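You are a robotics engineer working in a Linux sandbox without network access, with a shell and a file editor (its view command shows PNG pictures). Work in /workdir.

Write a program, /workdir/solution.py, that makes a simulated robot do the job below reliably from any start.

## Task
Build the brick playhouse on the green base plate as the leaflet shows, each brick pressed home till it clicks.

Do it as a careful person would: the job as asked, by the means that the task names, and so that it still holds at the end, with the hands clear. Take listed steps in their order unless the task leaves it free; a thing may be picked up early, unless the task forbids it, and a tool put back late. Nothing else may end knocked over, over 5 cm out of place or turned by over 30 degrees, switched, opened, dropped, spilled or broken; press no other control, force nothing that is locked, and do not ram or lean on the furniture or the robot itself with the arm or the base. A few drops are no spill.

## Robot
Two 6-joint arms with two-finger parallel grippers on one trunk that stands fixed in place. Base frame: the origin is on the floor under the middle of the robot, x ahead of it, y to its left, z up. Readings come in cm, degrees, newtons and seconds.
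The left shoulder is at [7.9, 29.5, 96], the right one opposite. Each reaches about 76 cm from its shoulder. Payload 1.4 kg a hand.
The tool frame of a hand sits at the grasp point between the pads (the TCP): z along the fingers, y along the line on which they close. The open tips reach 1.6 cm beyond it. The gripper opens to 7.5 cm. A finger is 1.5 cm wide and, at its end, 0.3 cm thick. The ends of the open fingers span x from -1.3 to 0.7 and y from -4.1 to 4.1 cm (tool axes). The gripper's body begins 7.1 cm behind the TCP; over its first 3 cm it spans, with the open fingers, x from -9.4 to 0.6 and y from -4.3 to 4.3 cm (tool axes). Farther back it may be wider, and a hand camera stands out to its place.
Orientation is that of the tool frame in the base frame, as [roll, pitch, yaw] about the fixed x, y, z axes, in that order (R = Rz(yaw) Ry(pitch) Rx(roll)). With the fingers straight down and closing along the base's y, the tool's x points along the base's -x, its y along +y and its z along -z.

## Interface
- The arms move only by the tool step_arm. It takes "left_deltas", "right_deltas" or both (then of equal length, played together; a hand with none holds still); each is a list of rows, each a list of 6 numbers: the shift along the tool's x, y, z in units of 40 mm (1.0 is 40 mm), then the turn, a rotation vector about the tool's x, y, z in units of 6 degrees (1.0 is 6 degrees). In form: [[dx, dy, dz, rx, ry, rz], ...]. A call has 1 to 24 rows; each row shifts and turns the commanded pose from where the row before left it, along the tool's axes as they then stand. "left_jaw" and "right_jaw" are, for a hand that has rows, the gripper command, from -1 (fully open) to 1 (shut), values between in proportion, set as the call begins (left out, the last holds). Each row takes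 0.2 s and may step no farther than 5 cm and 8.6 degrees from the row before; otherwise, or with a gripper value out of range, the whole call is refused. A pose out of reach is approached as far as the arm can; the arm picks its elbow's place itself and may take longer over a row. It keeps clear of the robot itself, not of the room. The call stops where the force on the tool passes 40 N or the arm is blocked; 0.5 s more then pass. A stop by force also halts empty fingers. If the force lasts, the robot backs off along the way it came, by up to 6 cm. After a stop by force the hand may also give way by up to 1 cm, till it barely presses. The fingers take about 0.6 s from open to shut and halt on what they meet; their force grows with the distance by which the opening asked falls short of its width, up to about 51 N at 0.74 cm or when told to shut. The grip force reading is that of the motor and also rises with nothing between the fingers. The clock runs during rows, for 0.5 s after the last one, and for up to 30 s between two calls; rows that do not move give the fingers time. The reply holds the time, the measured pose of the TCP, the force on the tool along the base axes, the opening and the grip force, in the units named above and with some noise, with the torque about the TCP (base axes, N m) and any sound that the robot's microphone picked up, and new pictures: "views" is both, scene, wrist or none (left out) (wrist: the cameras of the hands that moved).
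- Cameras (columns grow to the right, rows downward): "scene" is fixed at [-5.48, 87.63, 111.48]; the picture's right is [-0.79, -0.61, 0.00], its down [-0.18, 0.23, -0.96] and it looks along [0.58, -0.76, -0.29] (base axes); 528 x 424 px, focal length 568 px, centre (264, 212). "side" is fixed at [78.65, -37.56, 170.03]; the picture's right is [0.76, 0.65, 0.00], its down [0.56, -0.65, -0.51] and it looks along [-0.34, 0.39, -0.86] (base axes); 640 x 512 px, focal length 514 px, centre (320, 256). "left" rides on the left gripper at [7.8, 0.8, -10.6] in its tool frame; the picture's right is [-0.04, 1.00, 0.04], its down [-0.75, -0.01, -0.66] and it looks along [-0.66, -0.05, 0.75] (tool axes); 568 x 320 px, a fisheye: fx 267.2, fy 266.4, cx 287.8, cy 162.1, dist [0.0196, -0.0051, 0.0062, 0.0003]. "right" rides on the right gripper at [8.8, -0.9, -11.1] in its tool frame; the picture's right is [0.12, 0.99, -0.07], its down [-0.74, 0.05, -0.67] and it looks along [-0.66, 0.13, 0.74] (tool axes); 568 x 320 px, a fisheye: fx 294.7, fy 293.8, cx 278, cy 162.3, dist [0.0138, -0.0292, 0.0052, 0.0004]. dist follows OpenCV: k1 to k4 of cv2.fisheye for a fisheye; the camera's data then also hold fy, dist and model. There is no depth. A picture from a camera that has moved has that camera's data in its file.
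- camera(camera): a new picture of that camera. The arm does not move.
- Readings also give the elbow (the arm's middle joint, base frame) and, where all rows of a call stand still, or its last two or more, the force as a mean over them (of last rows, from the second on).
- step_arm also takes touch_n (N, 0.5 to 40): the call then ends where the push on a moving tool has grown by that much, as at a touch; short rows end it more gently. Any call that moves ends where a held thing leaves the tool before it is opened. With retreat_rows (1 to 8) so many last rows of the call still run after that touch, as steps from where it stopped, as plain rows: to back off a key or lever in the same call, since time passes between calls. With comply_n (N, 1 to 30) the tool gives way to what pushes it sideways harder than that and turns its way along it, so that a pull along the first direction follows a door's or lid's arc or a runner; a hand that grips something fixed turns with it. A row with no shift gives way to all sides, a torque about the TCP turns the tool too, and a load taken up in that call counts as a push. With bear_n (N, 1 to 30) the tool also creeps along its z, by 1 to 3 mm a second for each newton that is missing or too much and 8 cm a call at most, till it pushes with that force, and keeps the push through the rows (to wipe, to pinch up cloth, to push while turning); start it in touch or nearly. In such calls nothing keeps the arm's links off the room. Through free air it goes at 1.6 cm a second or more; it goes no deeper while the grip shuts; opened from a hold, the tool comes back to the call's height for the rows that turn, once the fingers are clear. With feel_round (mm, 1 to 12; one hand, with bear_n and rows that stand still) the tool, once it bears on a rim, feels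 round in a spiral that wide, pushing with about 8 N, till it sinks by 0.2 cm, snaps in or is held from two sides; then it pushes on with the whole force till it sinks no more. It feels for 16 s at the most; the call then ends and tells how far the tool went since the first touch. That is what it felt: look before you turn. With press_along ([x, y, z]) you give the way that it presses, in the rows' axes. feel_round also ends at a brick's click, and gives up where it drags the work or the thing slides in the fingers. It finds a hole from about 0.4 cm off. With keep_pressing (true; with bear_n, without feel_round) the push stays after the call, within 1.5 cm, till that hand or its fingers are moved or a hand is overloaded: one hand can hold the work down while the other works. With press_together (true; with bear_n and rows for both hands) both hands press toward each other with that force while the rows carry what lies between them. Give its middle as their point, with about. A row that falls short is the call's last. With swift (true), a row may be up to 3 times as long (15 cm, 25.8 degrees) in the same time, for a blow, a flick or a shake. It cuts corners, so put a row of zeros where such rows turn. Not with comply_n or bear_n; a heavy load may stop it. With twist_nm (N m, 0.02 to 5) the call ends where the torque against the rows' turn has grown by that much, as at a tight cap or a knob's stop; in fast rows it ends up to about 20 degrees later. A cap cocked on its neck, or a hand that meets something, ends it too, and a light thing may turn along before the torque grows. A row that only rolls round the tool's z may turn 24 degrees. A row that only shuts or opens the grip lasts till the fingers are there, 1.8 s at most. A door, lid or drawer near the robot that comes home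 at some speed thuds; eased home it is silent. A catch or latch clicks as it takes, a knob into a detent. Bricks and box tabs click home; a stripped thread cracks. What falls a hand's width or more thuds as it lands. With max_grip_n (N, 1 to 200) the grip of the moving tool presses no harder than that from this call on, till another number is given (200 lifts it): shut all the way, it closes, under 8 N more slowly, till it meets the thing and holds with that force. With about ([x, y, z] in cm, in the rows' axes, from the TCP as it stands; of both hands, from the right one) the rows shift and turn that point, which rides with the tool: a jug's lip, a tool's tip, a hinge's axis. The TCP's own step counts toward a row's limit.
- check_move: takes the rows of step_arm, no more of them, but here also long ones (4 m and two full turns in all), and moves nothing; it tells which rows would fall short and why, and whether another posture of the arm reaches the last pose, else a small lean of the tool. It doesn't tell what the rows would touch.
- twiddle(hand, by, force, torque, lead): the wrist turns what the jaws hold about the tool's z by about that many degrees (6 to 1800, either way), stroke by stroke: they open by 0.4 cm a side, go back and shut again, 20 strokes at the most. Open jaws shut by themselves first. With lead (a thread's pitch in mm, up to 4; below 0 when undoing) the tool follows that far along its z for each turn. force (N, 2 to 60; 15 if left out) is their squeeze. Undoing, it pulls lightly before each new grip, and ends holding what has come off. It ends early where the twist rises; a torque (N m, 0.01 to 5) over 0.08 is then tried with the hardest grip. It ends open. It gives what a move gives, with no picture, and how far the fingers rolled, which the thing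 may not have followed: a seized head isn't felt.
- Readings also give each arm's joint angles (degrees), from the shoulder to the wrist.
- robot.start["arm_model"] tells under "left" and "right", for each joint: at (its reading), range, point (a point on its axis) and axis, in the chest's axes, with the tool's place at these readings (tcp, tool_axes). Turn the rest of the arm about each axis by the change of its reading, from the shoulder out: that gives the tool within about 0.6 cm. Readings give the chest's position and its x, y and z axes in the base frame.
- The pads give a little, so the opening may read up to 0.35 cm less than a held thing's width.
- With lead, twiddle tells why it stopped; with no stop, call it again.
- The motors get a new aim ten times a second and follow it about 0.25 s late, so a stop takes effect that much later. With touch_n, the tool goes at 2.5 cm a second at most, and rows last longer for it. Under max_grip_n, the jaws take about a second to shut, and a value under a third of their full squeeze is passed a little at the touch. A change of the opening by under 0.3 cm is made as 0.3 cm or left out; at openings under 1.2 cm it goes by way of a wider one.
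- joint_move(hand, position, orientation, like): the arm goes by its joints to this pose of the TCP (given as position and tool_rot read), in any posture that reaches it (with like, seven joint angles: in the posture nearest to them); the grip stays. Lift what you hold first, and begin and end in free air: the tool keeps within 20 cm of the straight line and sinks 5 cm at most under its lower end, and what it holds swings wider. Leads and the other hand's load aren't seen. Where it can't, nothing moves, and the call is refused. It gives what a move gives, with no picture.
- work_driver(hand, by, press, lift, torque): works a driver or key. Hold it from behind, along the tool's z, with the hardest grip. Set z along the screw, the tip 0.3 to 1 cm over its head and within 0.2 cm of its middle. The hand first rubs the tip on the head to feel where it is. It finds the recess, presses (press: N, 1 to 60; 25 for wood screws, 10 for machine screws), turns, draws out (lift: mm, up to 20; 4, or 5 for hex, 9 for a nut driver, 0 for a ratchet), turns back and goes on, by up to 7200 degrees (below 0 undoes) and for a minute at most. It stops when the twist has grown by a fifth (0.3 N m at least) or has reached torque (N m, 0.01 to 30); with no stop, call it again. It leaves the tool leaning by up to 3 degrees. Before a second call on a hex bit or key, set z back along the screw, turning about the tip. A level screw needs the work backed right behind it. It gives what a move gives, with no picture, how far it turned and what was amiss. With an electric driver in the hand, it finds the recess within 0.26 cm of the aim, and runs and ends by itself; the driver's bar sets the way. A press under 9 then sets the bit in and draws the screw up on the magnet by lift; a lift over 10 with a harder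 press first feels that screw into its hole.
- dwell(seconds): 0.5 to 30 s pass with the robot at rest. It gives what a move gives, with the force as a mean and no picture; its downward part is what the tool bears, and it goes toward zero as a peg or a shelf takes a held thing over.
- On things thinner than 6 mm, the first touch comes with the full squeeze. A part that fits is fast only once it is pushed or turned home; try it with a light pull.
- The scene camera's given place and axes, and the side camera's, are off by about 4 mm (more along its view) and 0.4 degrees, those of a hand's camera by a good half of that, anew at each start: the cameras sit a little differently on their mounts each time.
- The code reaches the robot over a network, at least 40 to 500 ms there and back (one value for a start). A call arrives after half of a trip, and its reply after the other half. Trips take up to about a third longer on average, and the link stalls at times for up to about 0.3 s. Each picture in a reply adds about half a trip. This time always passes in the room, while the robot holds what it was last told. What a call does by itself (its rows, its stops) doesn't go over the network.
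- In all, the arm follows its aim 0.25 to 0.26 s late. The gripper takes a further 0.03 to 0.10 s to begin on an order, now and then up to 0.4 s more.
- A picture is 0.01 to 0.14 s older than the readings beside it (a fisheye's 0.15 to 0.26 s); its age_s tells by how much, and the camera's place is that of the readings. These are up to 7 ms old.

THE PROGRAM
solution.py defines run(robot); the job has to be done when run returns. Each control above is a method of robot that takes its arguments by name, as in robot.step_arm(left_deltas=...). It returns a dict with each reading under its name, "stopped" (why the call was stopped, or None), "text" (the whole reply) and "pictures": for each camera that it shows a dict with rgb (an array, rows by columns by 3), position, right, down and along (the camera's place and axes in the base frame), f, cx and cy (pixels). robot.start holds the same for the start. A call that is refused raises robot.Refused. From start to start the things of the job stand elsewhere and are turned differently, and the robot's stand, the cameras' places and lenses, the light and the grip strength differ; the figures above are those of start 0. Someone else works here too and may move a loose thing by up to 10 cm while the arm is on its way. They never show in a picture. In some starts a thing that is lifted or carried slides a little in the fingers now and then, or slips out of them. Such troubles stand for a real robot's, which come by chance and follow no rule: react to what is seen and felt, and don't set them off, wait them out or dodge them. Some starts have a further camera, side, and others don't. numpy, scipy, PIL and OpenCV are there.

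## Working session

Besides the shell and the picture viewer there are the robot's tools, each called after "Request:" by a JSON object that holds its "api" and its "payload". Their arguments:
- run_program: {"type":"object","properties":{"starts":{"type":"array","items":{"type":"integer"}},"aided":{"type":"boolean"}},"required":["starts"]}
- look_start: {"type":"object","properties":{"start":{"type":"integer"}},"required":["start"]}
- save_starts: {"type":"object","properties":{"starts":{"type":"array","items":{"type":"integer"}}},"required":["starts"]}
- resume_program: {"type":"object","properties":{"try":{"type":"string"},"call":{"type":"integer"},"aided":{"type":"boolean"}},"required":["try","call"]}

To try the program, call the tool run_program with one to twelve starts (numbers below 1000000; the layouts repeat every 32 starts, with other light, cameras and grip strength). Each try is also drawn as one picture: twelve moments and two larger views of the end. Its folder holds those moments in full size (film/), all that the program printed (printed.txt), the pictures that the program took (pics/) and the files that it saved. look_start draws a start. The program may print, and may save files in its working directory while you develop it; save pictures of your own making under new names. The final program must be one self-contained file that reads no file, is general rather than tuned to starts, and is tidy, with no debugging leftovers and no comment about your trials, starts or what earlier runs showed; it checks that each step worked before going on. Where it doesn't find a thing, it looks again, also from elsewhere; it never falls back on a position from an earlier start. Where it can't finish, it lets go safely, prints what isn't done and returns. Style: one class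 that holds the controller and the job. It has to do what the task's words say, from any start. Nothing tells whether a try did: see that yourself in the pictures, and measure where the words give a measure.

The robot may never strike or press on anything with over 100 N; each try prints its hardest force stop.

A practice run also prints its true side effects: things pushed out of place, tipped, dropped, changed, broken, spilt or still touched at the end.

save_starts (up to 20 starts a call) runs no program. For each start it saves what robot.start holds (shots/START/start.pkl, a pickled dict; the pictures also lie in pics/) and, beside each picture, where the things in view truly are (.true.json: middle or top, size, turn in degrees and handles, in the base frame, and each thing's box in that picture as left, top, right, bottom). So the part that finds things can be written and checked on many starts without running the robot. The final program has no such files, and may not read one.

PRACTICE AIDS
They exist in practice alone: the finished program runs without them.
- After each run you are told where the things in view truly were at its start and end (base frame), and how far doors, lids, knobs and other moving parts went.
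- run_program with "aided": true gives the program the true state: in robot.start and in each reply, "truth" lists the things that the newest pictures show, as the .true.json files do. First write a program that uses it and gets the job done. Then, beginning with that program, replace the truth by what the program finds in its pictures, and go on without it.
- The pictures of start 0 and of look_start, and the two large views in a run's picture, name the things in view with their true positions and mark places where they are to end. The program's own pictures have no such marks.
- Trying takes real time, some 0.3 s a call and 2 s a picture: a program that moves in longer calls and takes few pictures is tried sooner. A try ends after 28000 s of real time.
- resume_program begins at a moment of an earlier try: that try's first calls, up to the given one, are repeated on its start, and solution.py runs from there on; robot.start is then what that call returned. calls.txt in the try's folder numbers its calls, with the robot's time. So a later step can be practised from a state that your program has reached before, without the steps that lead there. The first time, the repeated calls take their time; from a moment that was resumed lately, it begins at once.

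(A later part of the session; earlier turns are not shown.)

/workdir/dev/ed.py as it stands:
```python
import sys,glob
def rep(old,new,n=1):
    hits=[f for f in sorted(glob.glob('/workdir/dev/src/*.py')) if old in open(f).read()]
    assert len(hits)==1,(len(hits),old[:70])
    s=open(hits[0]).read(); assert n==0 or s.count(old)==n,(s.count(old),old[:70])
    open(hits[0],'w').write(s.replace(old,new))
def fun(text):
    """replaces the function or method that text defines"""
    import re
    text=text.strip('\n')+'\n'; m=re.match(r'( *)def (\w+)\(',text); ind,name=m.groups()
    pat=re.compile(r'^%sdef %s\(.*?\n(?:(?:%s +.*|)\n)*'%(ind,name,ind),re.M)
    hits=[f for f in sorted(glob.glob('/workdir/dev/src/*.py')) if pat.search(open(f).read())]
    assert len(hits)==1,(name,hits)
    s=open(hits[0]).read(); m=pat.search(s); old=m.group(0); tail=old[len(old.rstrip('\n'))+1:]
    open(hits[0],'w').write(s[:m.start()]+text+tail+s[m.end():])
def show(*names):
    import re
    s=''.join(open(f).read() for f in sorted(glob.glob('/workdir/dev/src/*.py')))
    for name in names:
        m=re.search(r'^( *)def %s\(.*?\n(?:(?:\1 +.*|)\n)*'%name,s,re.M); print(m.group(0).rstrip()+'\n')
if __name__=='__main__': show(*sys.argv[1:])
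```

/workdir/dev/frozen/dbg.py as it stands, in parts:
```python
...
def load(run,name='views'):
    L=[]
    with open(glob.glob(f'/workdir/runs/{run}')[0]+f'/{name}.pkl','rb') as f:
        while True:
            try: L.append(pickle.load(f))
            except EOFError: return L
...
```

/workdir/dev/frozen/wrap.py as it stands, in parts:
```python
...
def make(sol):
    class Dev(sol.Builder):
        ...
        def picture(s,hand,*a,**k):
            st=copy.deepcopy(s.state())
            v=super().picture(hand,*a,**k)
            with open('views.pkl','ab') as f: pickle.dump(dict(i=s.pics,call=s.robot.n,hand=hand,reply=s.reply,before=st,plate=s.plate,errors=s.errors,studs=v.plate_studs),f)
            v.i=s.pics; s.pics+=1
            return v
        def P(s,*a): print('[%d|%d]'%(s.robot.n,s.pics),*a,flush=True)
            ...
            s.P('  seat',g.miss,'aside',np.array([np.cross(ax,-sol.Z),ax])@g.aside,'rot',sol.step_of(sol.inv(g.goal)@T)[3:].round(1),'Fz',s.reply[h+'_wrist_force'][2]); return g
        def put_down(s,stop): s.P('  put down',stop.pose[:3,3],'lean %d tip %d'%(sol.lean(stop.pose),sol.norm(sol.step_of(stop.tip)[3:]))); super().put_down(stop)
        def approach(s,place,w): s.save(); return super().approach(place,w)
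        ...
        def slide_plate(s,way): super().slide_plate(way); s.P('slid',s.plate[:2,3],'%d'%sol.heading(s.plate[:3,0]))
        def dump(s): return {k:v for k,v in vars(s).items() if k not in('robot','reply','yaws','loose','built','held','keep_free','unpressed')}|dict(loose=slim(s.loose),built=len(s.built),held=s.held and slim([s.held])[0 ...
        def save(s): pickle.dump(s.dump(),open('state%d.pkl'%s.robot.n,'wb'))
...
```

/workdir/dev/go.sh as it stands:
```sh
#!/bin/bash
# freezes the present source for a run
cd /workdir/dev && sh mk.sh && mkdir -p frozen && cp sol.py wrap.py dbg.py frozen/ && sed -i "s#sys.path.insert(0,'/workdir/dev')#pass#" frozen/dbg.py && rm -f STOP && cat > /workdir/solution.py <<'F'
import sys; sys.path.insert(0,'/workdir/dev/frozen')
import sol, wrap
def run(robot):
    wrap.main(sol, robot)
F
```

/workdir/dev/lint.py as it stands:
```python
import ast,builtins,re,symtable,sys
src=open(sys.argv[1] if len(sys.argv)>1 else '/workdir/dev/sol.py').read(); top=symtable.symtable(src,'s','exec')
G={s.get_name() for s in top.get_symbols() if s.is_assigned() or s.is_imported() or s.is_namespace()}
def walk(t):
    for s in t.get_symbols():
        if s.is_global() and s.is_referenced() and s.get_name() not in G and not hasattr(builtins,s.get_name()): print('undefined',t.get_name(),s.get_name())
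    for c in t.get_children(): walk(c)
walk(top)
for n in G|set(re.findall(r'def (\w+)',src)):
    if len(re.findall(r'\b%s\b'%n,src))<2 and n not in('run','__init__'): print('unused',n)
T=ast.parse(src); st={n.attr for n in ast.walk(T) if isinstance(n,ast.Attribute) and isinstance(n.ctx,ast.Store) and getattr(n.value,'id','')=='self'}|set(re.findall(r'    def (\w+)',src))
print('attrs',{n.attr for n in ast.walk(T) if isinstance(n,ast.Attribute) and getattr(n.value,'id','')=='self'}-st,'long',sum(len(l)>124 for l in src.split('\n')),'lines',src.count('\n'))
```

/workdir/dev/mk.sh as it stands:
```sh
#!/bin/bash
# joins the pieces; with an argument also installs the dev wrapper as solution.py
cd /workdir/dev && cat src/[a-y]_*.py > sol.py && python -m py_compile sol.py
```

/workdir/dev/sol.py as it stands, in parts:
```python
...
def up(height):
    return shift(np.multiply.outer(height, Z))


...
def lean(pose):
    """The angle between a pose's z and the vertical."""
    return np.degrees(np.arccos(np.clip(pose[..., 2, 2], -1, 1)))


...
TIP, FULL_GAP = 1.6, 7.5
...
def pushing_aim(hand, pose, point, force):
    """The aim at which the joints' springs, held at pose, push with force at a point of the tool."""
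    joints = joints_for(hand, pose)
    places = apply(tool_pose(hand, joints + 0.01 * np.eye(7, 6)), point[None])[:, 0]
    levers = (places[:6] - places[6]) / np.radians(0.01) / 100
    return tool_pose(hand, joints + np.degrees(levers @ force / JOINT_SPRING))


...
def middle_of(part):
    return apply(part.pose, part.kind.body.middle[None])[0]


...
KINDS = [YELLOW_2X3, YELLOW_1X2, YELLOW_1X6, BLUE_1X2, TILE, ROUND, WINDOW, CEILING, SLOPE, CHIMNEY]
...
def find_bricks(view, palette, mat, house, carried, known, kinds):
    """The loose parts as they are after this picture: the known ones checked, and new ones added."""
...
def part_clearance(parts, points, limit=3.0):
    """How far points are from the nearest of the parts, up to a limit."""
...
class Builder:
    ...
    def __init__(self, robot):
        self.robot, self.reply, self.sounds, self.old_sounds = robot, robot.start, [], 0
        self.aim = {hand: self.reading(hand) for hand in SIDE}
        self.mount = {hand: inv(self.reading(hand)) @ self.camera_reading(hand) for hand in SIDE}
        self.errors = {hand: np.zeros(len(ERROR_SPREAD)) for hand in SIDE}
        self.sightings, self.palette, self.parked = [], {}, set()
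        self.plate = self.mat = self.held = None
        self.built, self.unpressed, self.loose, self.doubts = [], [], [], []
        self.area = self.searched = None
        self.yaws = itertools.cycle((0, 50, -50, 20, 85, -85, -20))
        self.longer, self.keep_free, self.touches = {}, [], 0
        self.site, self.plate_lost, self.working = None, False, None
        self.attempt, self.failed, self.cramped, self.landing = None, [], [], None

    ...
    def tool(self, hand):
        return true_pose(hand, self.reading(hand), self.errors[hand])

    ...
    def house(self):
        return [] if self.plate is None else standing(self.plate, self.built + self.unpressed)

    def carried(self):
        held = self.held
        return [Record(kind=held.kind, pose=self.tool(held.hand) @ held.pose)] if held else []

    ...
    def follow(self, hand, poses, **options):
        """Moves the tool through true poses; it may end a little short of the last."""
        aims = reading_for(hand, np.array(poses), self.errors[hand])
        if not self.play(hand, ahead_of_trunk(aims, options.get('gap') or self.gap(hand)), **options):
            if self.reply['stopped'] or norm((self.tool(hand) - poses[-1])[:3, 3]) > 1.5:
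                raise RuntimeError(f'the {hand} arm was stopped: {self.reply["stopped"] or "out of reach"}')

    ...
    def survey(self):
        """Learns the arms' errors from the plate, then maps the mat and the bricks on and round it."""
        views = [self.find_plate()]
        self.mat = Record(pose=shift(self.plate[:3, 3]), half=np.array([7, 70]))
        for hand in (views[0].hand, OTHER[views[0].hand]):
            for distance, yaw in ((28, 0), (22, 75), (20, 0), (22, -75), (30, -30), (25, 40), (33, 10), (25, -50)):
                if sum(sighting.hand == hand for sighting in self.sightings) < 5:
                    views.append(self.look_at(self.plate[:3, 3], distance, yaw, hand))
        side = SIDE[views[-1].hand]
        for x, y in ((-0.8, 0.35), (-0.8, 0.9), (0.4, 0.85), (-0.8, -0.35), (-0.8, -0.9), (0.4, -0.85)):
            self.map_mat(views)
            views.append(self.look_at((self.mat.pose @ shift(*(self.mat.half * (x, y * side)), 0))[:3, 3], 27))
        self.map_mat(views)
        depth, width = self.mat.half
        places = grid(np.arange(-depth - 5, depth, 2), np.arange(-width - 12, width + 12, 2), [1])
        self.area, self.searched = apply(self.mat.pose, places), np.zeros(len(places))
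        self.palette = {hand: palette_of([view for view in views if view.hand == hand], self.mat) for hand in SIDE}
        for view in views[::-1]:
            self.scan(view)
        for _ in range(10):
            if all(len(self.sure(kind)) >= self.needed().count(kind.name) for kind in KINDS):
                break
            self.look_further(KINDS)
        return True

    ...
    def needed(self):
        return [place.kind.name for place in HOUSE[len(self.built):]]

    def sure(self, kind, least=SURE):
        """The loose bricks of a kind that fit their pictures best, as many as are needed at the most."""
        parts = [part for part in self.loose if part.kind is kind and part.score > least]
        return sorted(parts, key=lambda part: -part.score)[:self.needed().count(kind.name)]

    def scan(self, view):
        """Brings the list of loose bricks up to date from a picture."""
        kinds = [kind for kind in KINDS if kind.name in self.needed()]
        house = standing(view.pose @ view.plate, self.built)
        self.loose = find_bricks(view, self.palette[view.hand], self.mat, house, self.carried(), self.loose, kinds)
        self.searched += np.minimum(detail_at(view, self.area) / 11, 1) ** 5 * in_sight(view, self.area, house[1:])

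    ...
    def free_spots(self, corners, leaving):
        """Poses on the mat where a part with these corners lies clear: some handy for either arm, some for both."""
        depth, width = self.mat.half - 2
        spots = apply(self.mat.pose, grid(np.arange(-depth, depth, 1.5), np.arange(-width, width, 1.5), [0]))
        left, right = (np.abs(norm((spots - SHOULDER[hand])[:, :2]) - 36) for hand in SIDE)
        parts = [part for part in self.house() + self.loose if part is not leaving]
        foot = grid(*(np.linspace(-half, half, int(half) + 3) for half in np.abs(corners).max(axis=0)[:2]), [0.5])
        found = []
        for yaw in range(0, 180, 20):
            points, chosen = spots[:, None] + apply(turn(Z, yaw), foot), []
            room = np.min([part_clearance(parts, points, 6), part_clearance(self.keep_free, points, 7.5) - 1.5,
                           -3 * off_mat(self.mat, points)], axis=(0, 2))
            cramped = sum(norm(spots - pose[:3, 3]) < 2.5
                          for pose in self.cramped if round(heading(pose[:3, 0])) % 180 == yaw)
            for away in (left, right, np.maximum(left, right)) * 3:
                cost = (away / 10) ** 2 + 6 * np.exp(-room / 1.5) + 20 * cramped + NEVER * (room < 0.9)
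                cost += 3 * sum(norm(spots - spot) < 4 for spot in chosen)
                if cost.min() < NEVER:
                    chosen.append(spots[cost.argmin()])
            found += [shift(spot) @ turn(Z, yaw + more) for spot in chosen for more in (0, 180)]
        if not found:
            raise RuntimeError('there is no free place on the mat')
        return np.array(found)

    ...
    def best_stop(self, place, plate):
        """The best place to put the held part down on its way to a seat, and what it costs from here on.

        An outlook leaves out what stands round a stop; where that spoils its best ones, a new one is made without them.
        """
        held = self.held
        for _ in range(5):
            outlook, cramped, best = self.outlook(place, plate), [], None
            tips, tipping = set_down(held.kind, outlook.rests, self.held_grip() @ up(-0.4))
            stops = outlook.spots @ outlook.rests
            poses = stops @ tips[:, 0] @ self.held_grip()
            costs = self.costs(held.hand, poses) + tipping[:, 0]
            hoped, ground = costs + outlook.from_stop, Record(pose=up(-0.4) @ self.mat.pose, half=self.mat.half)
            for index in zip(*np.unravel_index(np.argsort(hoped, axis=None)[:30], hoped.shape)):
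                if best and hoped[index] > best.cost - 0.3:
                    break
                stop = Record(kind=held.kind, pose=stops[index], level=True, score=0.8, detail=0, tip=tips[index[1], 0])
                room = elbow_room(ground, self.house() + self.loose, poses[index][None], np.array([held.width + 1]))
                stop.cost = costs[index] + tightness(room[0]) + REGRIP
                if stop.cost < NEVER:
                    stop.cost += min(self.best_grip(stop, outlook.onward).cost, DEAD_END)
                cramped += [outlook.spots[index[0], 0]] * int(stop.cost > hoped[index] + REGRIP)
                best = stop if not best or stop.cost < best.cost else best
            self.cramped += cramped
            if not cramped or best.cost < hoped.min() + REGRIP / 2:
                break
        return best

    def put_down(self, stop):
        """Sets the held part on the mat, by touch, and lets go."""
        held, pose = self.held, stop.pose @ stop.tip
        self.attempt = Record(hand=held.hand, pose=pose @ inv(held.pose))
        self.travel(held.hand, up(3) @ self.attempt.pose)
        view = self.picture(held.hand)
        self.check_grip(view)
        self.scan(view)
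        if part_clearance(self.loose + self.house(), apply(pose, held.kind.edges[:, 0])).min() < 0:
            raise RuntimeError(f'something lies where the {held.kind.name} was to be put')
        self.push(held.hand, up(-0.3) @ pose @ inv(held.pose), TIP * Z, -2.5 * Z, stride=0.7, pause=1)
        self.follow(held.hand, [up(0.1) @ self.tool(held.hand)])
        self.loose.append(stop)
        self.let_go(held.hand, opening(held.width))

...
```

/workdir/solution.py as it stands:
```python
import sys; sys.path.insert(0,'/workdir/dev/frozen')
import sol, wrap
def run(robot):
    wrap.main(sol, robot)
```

View /workdir/v/a.png

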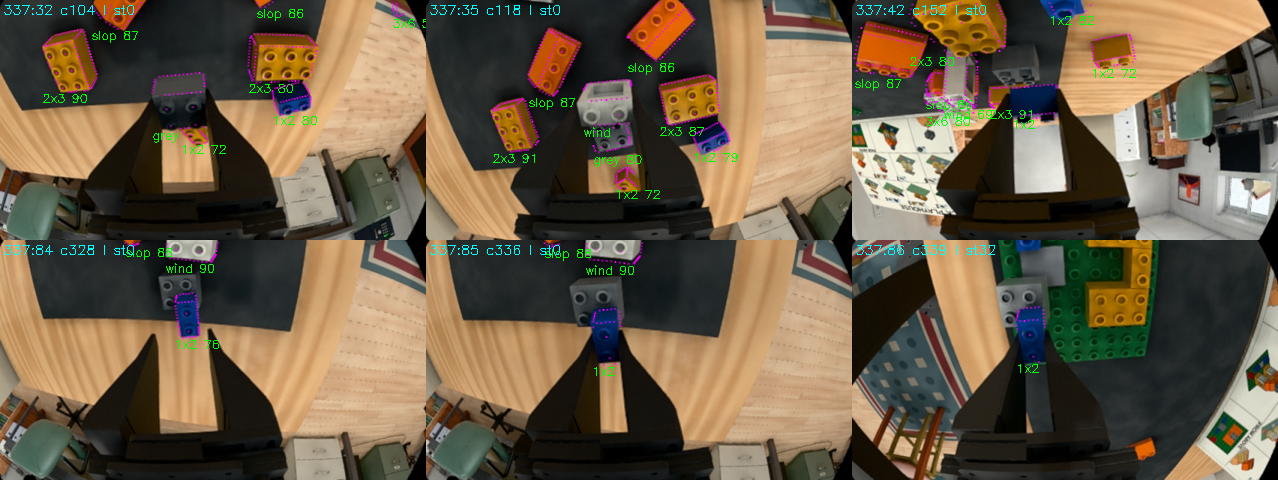

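```bash
cd /workdir && for s in 336 330; do sed -n '/=== 17 /,$p' runs/037_start$s/log.txt | cut -c1-150 | grep -v "held sc"; done; sed -n '/=== 4 /,/=== 5 /p' runs/037_start341/log.txt | cut -c1-130 | awk 'NR<26 || !/seat|held sc/'
```

```text
[492|146] === 17 dark grey 2x2 brick t 1073.8 cpu 55 min 37.9
[492|146] pick dark grey 2x2 brick [ 32.38 -11.23  76.49] lean 0 sc 0.85
[501|147]   grip right sc 0.92 slant 0 miss [0.08 0.07 0.19] {'right': -0.04, 'left': 0.1}
[507|149]   seat [0.21 0.42 2.71] aside [-0.47 -0.34] rot [-0.   0.2 -0.2] Fz 0.4
[509|150]   seat [-0.05  0.05  0.2 ] aside [0.01 0.02] rot [ 0.5 -0.2 -0.3] Fz 3.2
[510|150]      heard click, pop, pop, click
[510|150]   engaged True ['click', 'pop', 'pop', 'click'] slant 0
[511|150]      heard pop
[514|152]   off 0.01 [-0.01 -0.01 -0.1 ] right slant 0
[517|152]      heard pop, click
[519|154]   off 0.04 [ 0.02 -0.03 -0.07] right slant 0
[519|154]   due 2 HOME ['click', 'pop', 'pop', 'click', 'pop', 'pop', 'click'] 1
[524|155]   AGAIN 16 due 2
[530|156]   AGAIN 15 due 2
[535|157]   AGAIN 17 due 2
step 9: no click has followed a pop, though the bricks there have been pressed again
The playhouse is built.
[535|157] === 18 getting the hands clear t 1166.8 cpu 58 min 40.5
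[537|157] END built 18 t 1173.6 cpu 58 MB 459
[487|139] === 17 dark grey 2x2 brick t 974.2 cpu 56 min 34.1
[487|139] pick dark grey 2x2 brick [60.76 -8.1  75.15] lean 0 sc 0.79
[493|140]   grip right sc 0.69 slant 34 miss [ 0.07 -0.06  0.09] {'right': -0.11, 'left': -0.12}
[496|141]   put down [34.07 12.34 74.34] lean 0 tip 0
[502|142] pick dark grey 2x2 brick [34.07 12.34 75.3 ] lean 0 sc 0.80
[513|143]   grip left sc 0.89 slant 0 miss [0.07 0.08 0.1 ] {'right': -0.11, 'left': -0.12}
[518|145]   seat [-0.15  0.47  1.13] aside [-0.48  0.38] rot [-1.7 -1.7  0.2] Fz -0.6
[521|146]   seat [-0.08 -0.17  0.42] aside [ 0.13 -0.03] rot [0.2 0.3 0.2] Fz 3.3
[522|147]   seat [0.04 0.06 0.27] aside [-0.03  0.  ] rot [ 0.1 -0.2 -0.1] Fz 2.9
[523|147]      heard click
[523|147]   engaged True ['click'] slant 0
[525|147]      heard pop, pop
[527|149]   off 0.01 [-0.01 -0.   -0.01] left slant 0
[530|149]      heard click
[532|151]   off 0.03 [-0.   -0.02 -0.03] left slant 0
[532|151]   due 1 HOME ['click', 'pop', 'pop', 'click'] 1
[539|152]   AGAIN 16 due 1
[546|153]   AGAIN 15 due 1
[551|154]   AGAIN 17 due 1
step 9: no click has followed a pop, though the bricks there have been pressed again
The playhouse is built.
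[551|154] === 18 getting the hands clear t 1100.6 cpu 61 min 37.9
[552|154] END built 18 t 1105.7 cpu 61 MB 453
[152|52] === 4 blue 1x2 brick t 343.3 cpu 34 min 10.9
[152|52] pick blue 1x2 brick [29.41 23.78 75.35] lean 0 sc 0.87
[157|53]   grip left sc 0.88 slant 0 miss [ 0.11 -0.04 -0.06] {'left': -0.14, 'right': -0.2}
[160|54]   held sc 0.79 [-0.05 -0.21  0.03  0.01 -0.6   0.  ] gap 1.47
[162|55]   held sc 0.77 [ 0.02 -0.01 -0.01 -0.   -0.04  0.  ] gap 1.47
[162|55]   seat [-0.63 -0.71  3.16] aside [-0.94 -0.56] rot [-0.2 -0.4  0.1] Fz -0.1
[165|56]   held sc 0.75 [-0.01  0.01  0.01 -0.   -0.04  0.  ] gap 1.47
[165|56]   seat [-0.07 -0.23  0.44] aside [-0.31 -0.05] rot [-0.4  0.   0.5] Fz 4.3
[166|57]   held sc 0.75 [-0.01  0.    0.01 -0.   -0.04  0.  ] gap 1.47
[166|57]   seat [0.06 0.06 0.43] aside [0.   0.05] rot [-0.1  0.1  0. ] Fz 4.6
[167|58]   held sc 0.76 [-0.01 -0.    0.01 -0.   -0.03  0.  ] gap 1.47
[167|58]   seat [0.05 0.05 0.42] aside [-0.01  0.04] rot [-0.4 -0.4 -0. ] Fz 2.8
[168|59]   held sc 0.75 [-0.01 -0.01  0.   -0.   -0.04  0.  ] gap 1.47
[168|59]   seat [0.03 0.18 0.42] aside [0.12 0.  ] rot [-0.3 -0.2 -0. ] Fz 5.1
[169|60]   held sc 0.75 [-0.01 -0.    0.01 -0.01 -0.03  0.  ] gap 1.47
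[169|60]   seat [0.19 0.08 0.4 ] aside [0.05 0.17] rot [-0.1  0.1 -0.1] Fz 4.4
[170|61]   held sc 0.76 [-0.01  0.    0.   -0.   -0.01  0.  ] gap 1.47
[170|61]   seat [-0.03  0.21  0.4 ] aside [ 0.16 -0.06] rot [ 0.2  0.2 -0.1] Fz 4.5
[171|62]   held sc 0.75 [-0.01 -0.    0.01 -0.   -0.01  0.  ] gap 1.47
[171|62]   seat [ 0.07 -0.01  0.39] aside [-0.04  0.06] rot [-0.3 -0.2  0. ] Fz 5.1
[172|63]   held sc 0.76 [ 0.    0.01 -0.   -0.01  0.    0.  ] gap 1.47
[172|63]   seat [ 0.07 -0.    0.39] aside [-0.03  0.06] rot [-0.1  0.2  0.3] Fz 3.7
[173|64]   held sc 0.76 [ 0.   -0.   -0.01 -0.01 -0.01  0.  ] gap 1.47
[173|64]   seat [ 0.06 -0.13  0.41] aside [-0.17  0.07] rot [-0.1  0.   0.1] Fz 3.9
[174|65]   held sc 0.78 [-0.   -0.    0.   -0.   -0.01  0.  ] gap 1.47
[205|96]   engaged False [] slant 0
[207|98]   STICKS False
step 3: the blue 1x2 brick does not go onto its studs; trying again
[253|141]   engaged False [] slant 1
[255|143]   STICKS False
step 3: the blue 1x2 brick does not go onto its studs; trying again
[255|143]   put down [30.65 -8.21 75.74] lean 0 tip 0
[261|144] pick blue 1x2 brick [30.65 -8.21 76.7 ] lean 0 sc 0.80
[271|146]   grip right sc 0.85 slant 10 miss [-0.09  0.04  0.02] {'left': -0.14, 'right': -0.2}
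[281|150]      heard click
[281|150]   engaged True ['click'] slant 10
[285|151]   due 0 HOME ['click'] 0
[285|151] === 5 blue 1x2 brick t 818.2 cpu 53 min 35.9
```

```bash
cd /workdir/dev && python - <<'E'
from dbg import *
H=[]
for d in sorted(glob.glob('/workdir/runs/03[0-7]*')):
    run=d.split('/')[-1]
    try: C=load(run,'calls')
    except Exception: continue
    for c in C:
        if c['k']=={'stride':0.7,'pause':1}:
            t=pushing_aim(c['hand'],c['aims'][-1],TIP*Z,2.5*Z)
            H.append((((c['reading']-t)@(0,0,TIP,1))[2]-.3,run,c['n'],round(180-lean(t)),c['reply'][c['hand']+'_wrist_force'][2]))
H.sort(); print(len(H),np.percentile([h[0] for h in H],[0,1,10,50,90,99])); [print(h) for h in H[:4]+H[-8:]]
E
```

```text
345 [-0.75 -0.61 -0.44 -0.15  0.13  0.74]
(np.float64(-0.745404713812197), '030_start197', 473, 49, 2.3)
(np.float64(-0.6973355752613837), '031_start249', 385, 9, 0.5)
(np.float64(-0.6787412738470198), '036_start314', 505, 32, 0.6)
(np.float64(-0.6231266974183769), '037_start333', 70, 4, 0.5)
(np.float64(0.42094541035073246), '030_start200', 365, 7, 3.8)
(np.float64(0.4223401829153139), '030_start211', 293, 61, 11.8)
(np.float64(0.6224956186118673), '033_start282', 204, 3, 6.6)
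(np.float64(0.6464400562052133), '036_start316', 455, 47, 9.2)
(np.float64(0.816660292756729), '037_start341', 258, 1, 6.5)
(np.float64(1.405723027299439), '037_start337', 153, 53, 10.3)
(np.float64(1.986393022928515), '036_start305', 129, 51, 8.2)
(np.float64(3.9529108572441842), '033_start273', 299, 10, 15.0)
```

```bash
cd /workdir && for x in "036_start305 129" "033_start273 299" "036_start316 455" "033_start282 204"; do set -- $x; echo $1; awk -F'[][|]' -v n=$2 '$2>=n-12 && $2<=n+22 || /trying/ && p {print; p=1; next} {p=0}' runs/$1/log.txt | grep -v "held sc" | cut -c1-130; done
```

```text
036_start305
[123|30]   grip left sc 0.79 slant 51 miss [-0.03 -0.02  0.02] {'left': -0.17}
[126|31]   put down [54.35 38.57 75.7 ] lean 0 tip 0
[151|34] site [61.57 -0.91] 86 -> [51.66 14.69] -83 [783.73 909.89  44.82] 0
step 1: the base plate has not come along; trying again
033_start273
[294|72] === 2 getting the hands clear t 734.5 cpu 40 min 25.2
[294|72]   put down [45.77 34.55 75.8 ] lean 0 tip 0
[304|73] END built 2 t 765.4 cpu 41 MB 322
036_start316
[444|111] pick white window [65.98 -5.05 77.36] lean 0 sc 0.75
[449|112]   grip right sc 0.76 slant 45 miss [-0.13  0.06  0.17] {'left': -0.3, 'right': 0.11}
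[452|113]   put down [42.89 15.73 75.4 ] lean 0 tip 0
[458|114] pick white window [42.89 15.73 77.32] lean 0 sc 0.80
[467|115]   grip left sc 0.93 slant 0 miss [-0.06  0.09 -0.15] {'left': -0.3, 'right': 0.11}
[473|117]   seat [ 0.21 -0.18  2.12] aside [-0.36 -0.19] rot [ 0.2  0.3 -0.7] Fz 0.2
[476|118]   seat [ 0.05 -0.12  0.34] aside [-0.06 -0.12] rot [0.2 0.2 0.3] Fz 3.3
[477|119]   seat [0.08 0.02 0.19] aside [0.   0.03] rot [-0.1 -0.3  0.2] Fz 2.4
033_start282
[193|67]   HOME ['click'] 1
[193|67] === 6 red round brick t 433.6 cpu 46 min 16.3
[193|67] pick red round brick [ 45.29 -26.68  75.84] lean 0 sc 0.92
[198|68]   grip right sc 0.90 slant 0 miss [0.09 0.1  0.07] {'left': 0.14, 'right': -0.14}
[201|69]   put down [28.75 10.69 75.  ] lean 0 tip 0
[207|70] pick red round brick [28.75 10.69 75.96] lean 0 sc 0.80
[216|71]   grip left sc 0.87 slant 0 miss [-0.03 -0.04  0.13] {'left': 0.14, 'right': -0.14}
[221|73]   seat [-0.22 -0.25  2.48] aside [-0.44 -0.2 ] rot [-0.2 -0.1  1.2] Fz 0.3
[224|74]   seat [-0.11  0.12  0.34] aside [ 0.1  -0.12] rot [ 0.2 -0.1 -0.6] Fz 4.2
[225|75]   seat [ 0.22 -0.03  0.33] aside [0.   0.22] rot [-0.7 -0.2 -0.3] Fz 5.9
[226|76]   seat [0.05 0.09 0.32] aside [0.1  0.04] rot [-0.2 -0.1 -0.1] Fz 4.1
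```

```bash
cd /workdir/dev && python - <<'E'
from ed import *
rep("self.built, self.unpressed, self.loose, self.doubts = [], [], [], []","self.built, self.unpressed, self.loose, self.vanished, self.doubts = [], [], [], [], []")
rep('''        self.loose = find_bricks(view, self.palette[view.hand], self.mat, house, self.carried(), self.loose, kinds)
''','''        before = [part for kind in kinds for part in self.sure(kind)]
        self.loose = find_bricks(view, self.palette[view.hand], self.mat, house, self.carried(), self.loose, kinds)
        self.vanished += [part for part in before if part_clearance(self.loose, middle_of(part)) > 0]
        self.vanished = [part for part in self.vanished if self.missing(part.kind)]
''')
rep('''        """Brings the list of loose bricks up to date from a picture."""
''','''        """Brings the list of loose bricks up to date from a picture, and notes where missing ones were last seen."""
''')
rep('''    def scan(self, view):
''','''    def missing(self, kind):
        known = self.sure(kind) + [part for part in self.carried() if part.kind is kind]
        return len(known) < self.needed().count(kind.name)

    def scan(self, view):
''')
rep('''            if all(len(self.sure(kind)) >= self.needed().count(kind.name) for kind in KINDS):
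''','''            if not any(self.missing(kind) for kind in KINDS):
''')
rep("parts = [part for part in self.house() + self.loose if part is not leaving]","parts = [part for part in self.house() + self.loose + self.vanished if part is not leaving]")
rep("level=True, score=0.8, detail=0, tip","level=True, score=0.8, detail=9, tip")
rep('''        self.follow(held.hand, [up(0.1) @ self.tool(held.hand)])
        self.loose.append(stop)
        self.let_go''','''        height = (self.tool(held.hand) @ held.pose - pose)[2, 3]
        self.follow(held.hand, [up(0.1) @ self.tool(held.hand)])
        self.loose.append(stop)
        if height > 1.1:
            stop.score = 0.5                             # it stands for whatever lies there
            raise RuntimeError(f'the {held.kind.name} has come down on something')
        self.let_go''')
s=open('wrap.py').read()
s=s.replace("'keep_free','unpressed')}","'keep_free','unpressed','vanished')}")
s=s.replace("super().put_down(stop)","s.vanished and s.P('  vanished',[(p.kind.name,sol.middle_of(p).round()) for p in s.vanished]); super().put_down(stop)")
open('wrap.py','w').write(s)
rep("no click has followed a pop, though the bricks there have been pressed again","more pops than clicks were heard, so the bricks there were pressed again")
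E
sh mk.sh; python lint.py; awk 'length>120{print FILENAME":"FNR": "$0}' src/*.py; cd ..; for x in "340 11" "337 11" "335 16" "339 12"; do set -- $x; echo "#### $1"; sed -n "/=== $2 /,/=== $(($2+1)) /p" runs/037_start$1/log.txt | cut -c1-125 | grep -v "held sc"; done
```

```text
attrs set() long 0 lines 2186
#### 340
[336|95] === 11 white 3x6 plate t 676.9 cpu 43 min 22.7
[336|95] pick white 3x6 plate [40.99 26.78 75.95] lean 0 sc 0.93
[342|96]   grip left sc 0.93 slant 0 miss [-0.08 -0.08 -0.08] {'left': -0.29, 'right': -0.2}
[348|98]   seat [-0.02  0.06  2.1 ] aside [-0.1  -0.04] rot [-0.6  0.4 -0.2] Fz 0.7
[350|99]   seat [0.14 0.01 0.36] aside [0.03 0.13] rot [-0.4 -0.1  0.4] Fz 3.1
[351|100]   seat [0.13 0.02 0.36] aside [0.04 0.12] rot [-0.3  0.   0.3] Fz 5.1
[352|101]   seat [ 0.13 -0.    0.35] aside [0.02 0.12] rot [-0.3 -0.1 -0.1] Fz 5.0
[353|101]   engaged True [] slant 0
[357|103]   off 0.26 [ 0.16 -0.09  0.41] left slant 0
[362|105]   off 0.28 [ 0.16 -0.1   0.41] left slant 0
[368|107]   off 0.29 [ 0.17 -0.1   0.41] left slant 0
[374|109]   off 0.34 [ 0.19 -0.08  0.46] left slant 0
step 6: the white 3x6 plate has not clicked; trying again
[374|109] pick white 3x6 plate [38.08  5.05 82.81] lean 0 sc 0.88
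[383|110]   grip left sc 0.90 slant 0 miss [-0.08  0.01 -0.02] {'left': -0.29, 'right': -0.2}
[387|112]   STICKS False
[391|114]   seat [ 0.02 -0.31  2.52] aside [-0.44  0.1 ] rot [-0.8  0.2 -0.3] Fz 0.6
[393|115]   seat [0.05 0.21 0.37] aside [ 0.19 -0.01] rot [-0.4 -0.2 -0.2] Fz 4.1
[394|116]   seat [0.2  0.12 0.36] aside [0.15 0.16] rot [-0.4 -0.2 -0.3] Fz 4.4
[395|117]   seat [0.23 0.05 0.39] aside [0.08 0.21] rot [-0.5 -0.   0.1] Fz 4.6
[396|118]   seat [0.15 0.05 0.4 ] aside [0.05 0.13] rot [ 0.2 -0.1 -0.2] Fz 2.8
[397|119]   seat [-0.17 -0.01  0.39] aside [-0.1  -0.16] rot [ 0.  -0.1  0.2] Fz 4.2
[398|120]   seat [-0.01  0.02  0.29] aside [ 0.04 -0.01] rot [-0.1  0.   0.2] Fz 3.2
[399|120]   engaged True [] slant 1
[403|122]   off 0.15 [-0.05  0.01  0.32] left slant 0
[408|124]   off 0.05 [-0.02  0.01  0.11] left slant 0
[414|125]   due 0 HOME ['click'] 2
[414|125] === 12 yellow 2x3 brick t 820.6 cpu 48 min 28.9
#### 337
[566|140] === 11 white 3x6 plate t 1335.1 cpu 66 min 42.0
[566|140] pick white 3x6 plate [67.06 26.61 75.81] lean 0 sc 0.93
[575|141]   grip left sc 0.93 slant 22 miss [-0.07 -0.01 -0.06] {'left': -0.19, 'right': -0.01}
[578|142]   put down [48.53 36.45 75.69] lean 0 tip 0
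[584|143] pick white 3x6 plate [48.53 36.45 76.01] lean 0 sc 0.80
[598|144]   grip left sc 0.87 slant 0 miss [-0.06  0.03  0.  ] {'left': -0.14, 'right': -0.01}
[603|146]   seat [-0.    0.11  2.9 ] aside [-0.26 -0.04] rot [0.2 0.4 0.5] Fz -0.4
step 6: the base plate is not where it was; letting go, as the studs may hold the brick
[610|149]   off 0.16 [ 0.01 -0.01  0.39] left slant 0
[616|150]   due 0 HOME ['click'] 1
[616|150] === 12 yellow 2x3 brick t 1430.5 cpu 72 min 45.0
#### 335
[507|155] === 16 orange slope t 1175.7 cpu 65 min 39.1
[507|155] pick orange slope [60.17 -0.43 75.63] lean 1 sc 0.86
step 8: the pictures of the orange slope do not agree; trying again
[526|160] pick orange slope [60.19 -0.53 75.55] lean 0 sc 0.85
step 8: the pictures of the orange slope do not agree; trying again
[552|165] pick orange slope [60.54 -0.35 76.57] lean 1 sc 0.86
step 8: the pictures of the orange slope do not agree; trying again
[574|170] pick orange slope [59.71 -0.5  76.1 ] lean 0 sc 0.83
step 8: the pictures of the orange slope do not agree; trying again
[599|175] pick orange slope [60.07 -0.43 75.57] lean 0 sc 0.85
[610|178]   grip right sc 0.86 slant 44 miss [ 0.01 -0.13 -0.06] {'right': 0.1, 'left': -0.37}
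[613|179]   put down [39.63 17.16 74.68] lean 0 tip 0
[619|180] pick orange slope [39.63 17.16 75.64] lean 0 sc 0.80
[626|181]   grip left sc 0.87 slant 11 miss [ 0.12 -0.1   0.05] {'right': 0.1, 'left': -0.37}
[632|183]   seat [-0.08 -0.29  3.96] aside [-0.21 -0.32] rot [0.4 0.5 0.6] Fz 1.6
[635|184]   seat [ 0.08 -0.02  0.32] aside [-0.07 -0.  ] rot [ 0.2 -0.2 -0.2] Fz 4.3
[636|185]   seat [ 0.15 -0.03 -0.03] aside [0.18 0.03] rot [-0.3 -0.4 -0. ] Fz 3.1
[636|185]   engaged True [] slant 10
[640|187]   off 0.06 [ 0.09 -0.01  0.  ] left slant 9
[644|187]      heard click
[646|188]   due 0 HOME ['click'] 1
[646|188] === 17 dark grey 2x2 brick t 1562.9 cpu 77 min 46.3
#### 339
[372|107] === 12 yellow 2x3 brick t 800.9 cpu 56 min 28.4
[372|107] pick yellow 2x3 brick [55.08 23.28 75.6 ] lean 0 sc 0.90
[379|108]   grip left sc 0.90 slant 0 miss [0.09 0.2  0.08] {'left': -0.35, 'right': 0.01}
step 7: the fingers did not close on the yellow 2x3 brick as they should; trying again
[382|108] pick yellow 2x3 brick [55.34 23.41 75.57] lean 0 sc 0.90
step 7: the yellow 2x3 brick is not where it was; trying again
[386|110] pick yellow 2x3 brick [52.26 32.28 75.91] lean 0 sc 0.89
[393|111]   grip left sc 0.89 slant 0 miss [-0.    0.04  0.02] {'left': -0.35, 'right': 0.01}
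[399|113]   seat [0.61 0.48 1.61] aside [-0.89 -0.3 ] rot [ 0.5 -1.6 -0.2] Fz 0.2
[402|114]   seat [ 0.18 -0.33  0.22] aside [ 0.26 -0.32] rot [ 0.2 -0.2  0.2] Fz 3.6
[403|115]   seat [-0.09 -0.    0.25] aside [0.1  0.08] rot [-0.3 -0.1  0.3] Fz 3.7
[404|116]   seat [-0.09 -0.01  0.24] aside [0.11 0.08] rot [ 0.2 -0.5  0.3] Fz 6.2
[405|117]   seat [-0.06  0.14  0.28] aside [-0.06  0.13] rot [-0.  -0.2  0.3] Fz 3.4
[406|118]   seat [0.07 0.12 0.18] aside [-0.04  0.01] rot [ 0.2 -0.1 -0.3] Fz 3.4
[407|118]      heard click, pop, click
[407|118]   engaged True ['click', 'pop', 'click'] slant 0
[408|118]      heard pop
[411|120]   off 0.04 [ 0.07  0.06 -0.05] left slant 0
[414|120]      heard click
[416|121]   due 0 HOME ['click', 'pop', 'click', 'pop', 'click'] 1
[416|121] === 13 orange slope t 896.1 cpu 62 min 31.5
```

```bash
cd /workdir; sh dev/go.sh
```

```text
(no output)
```

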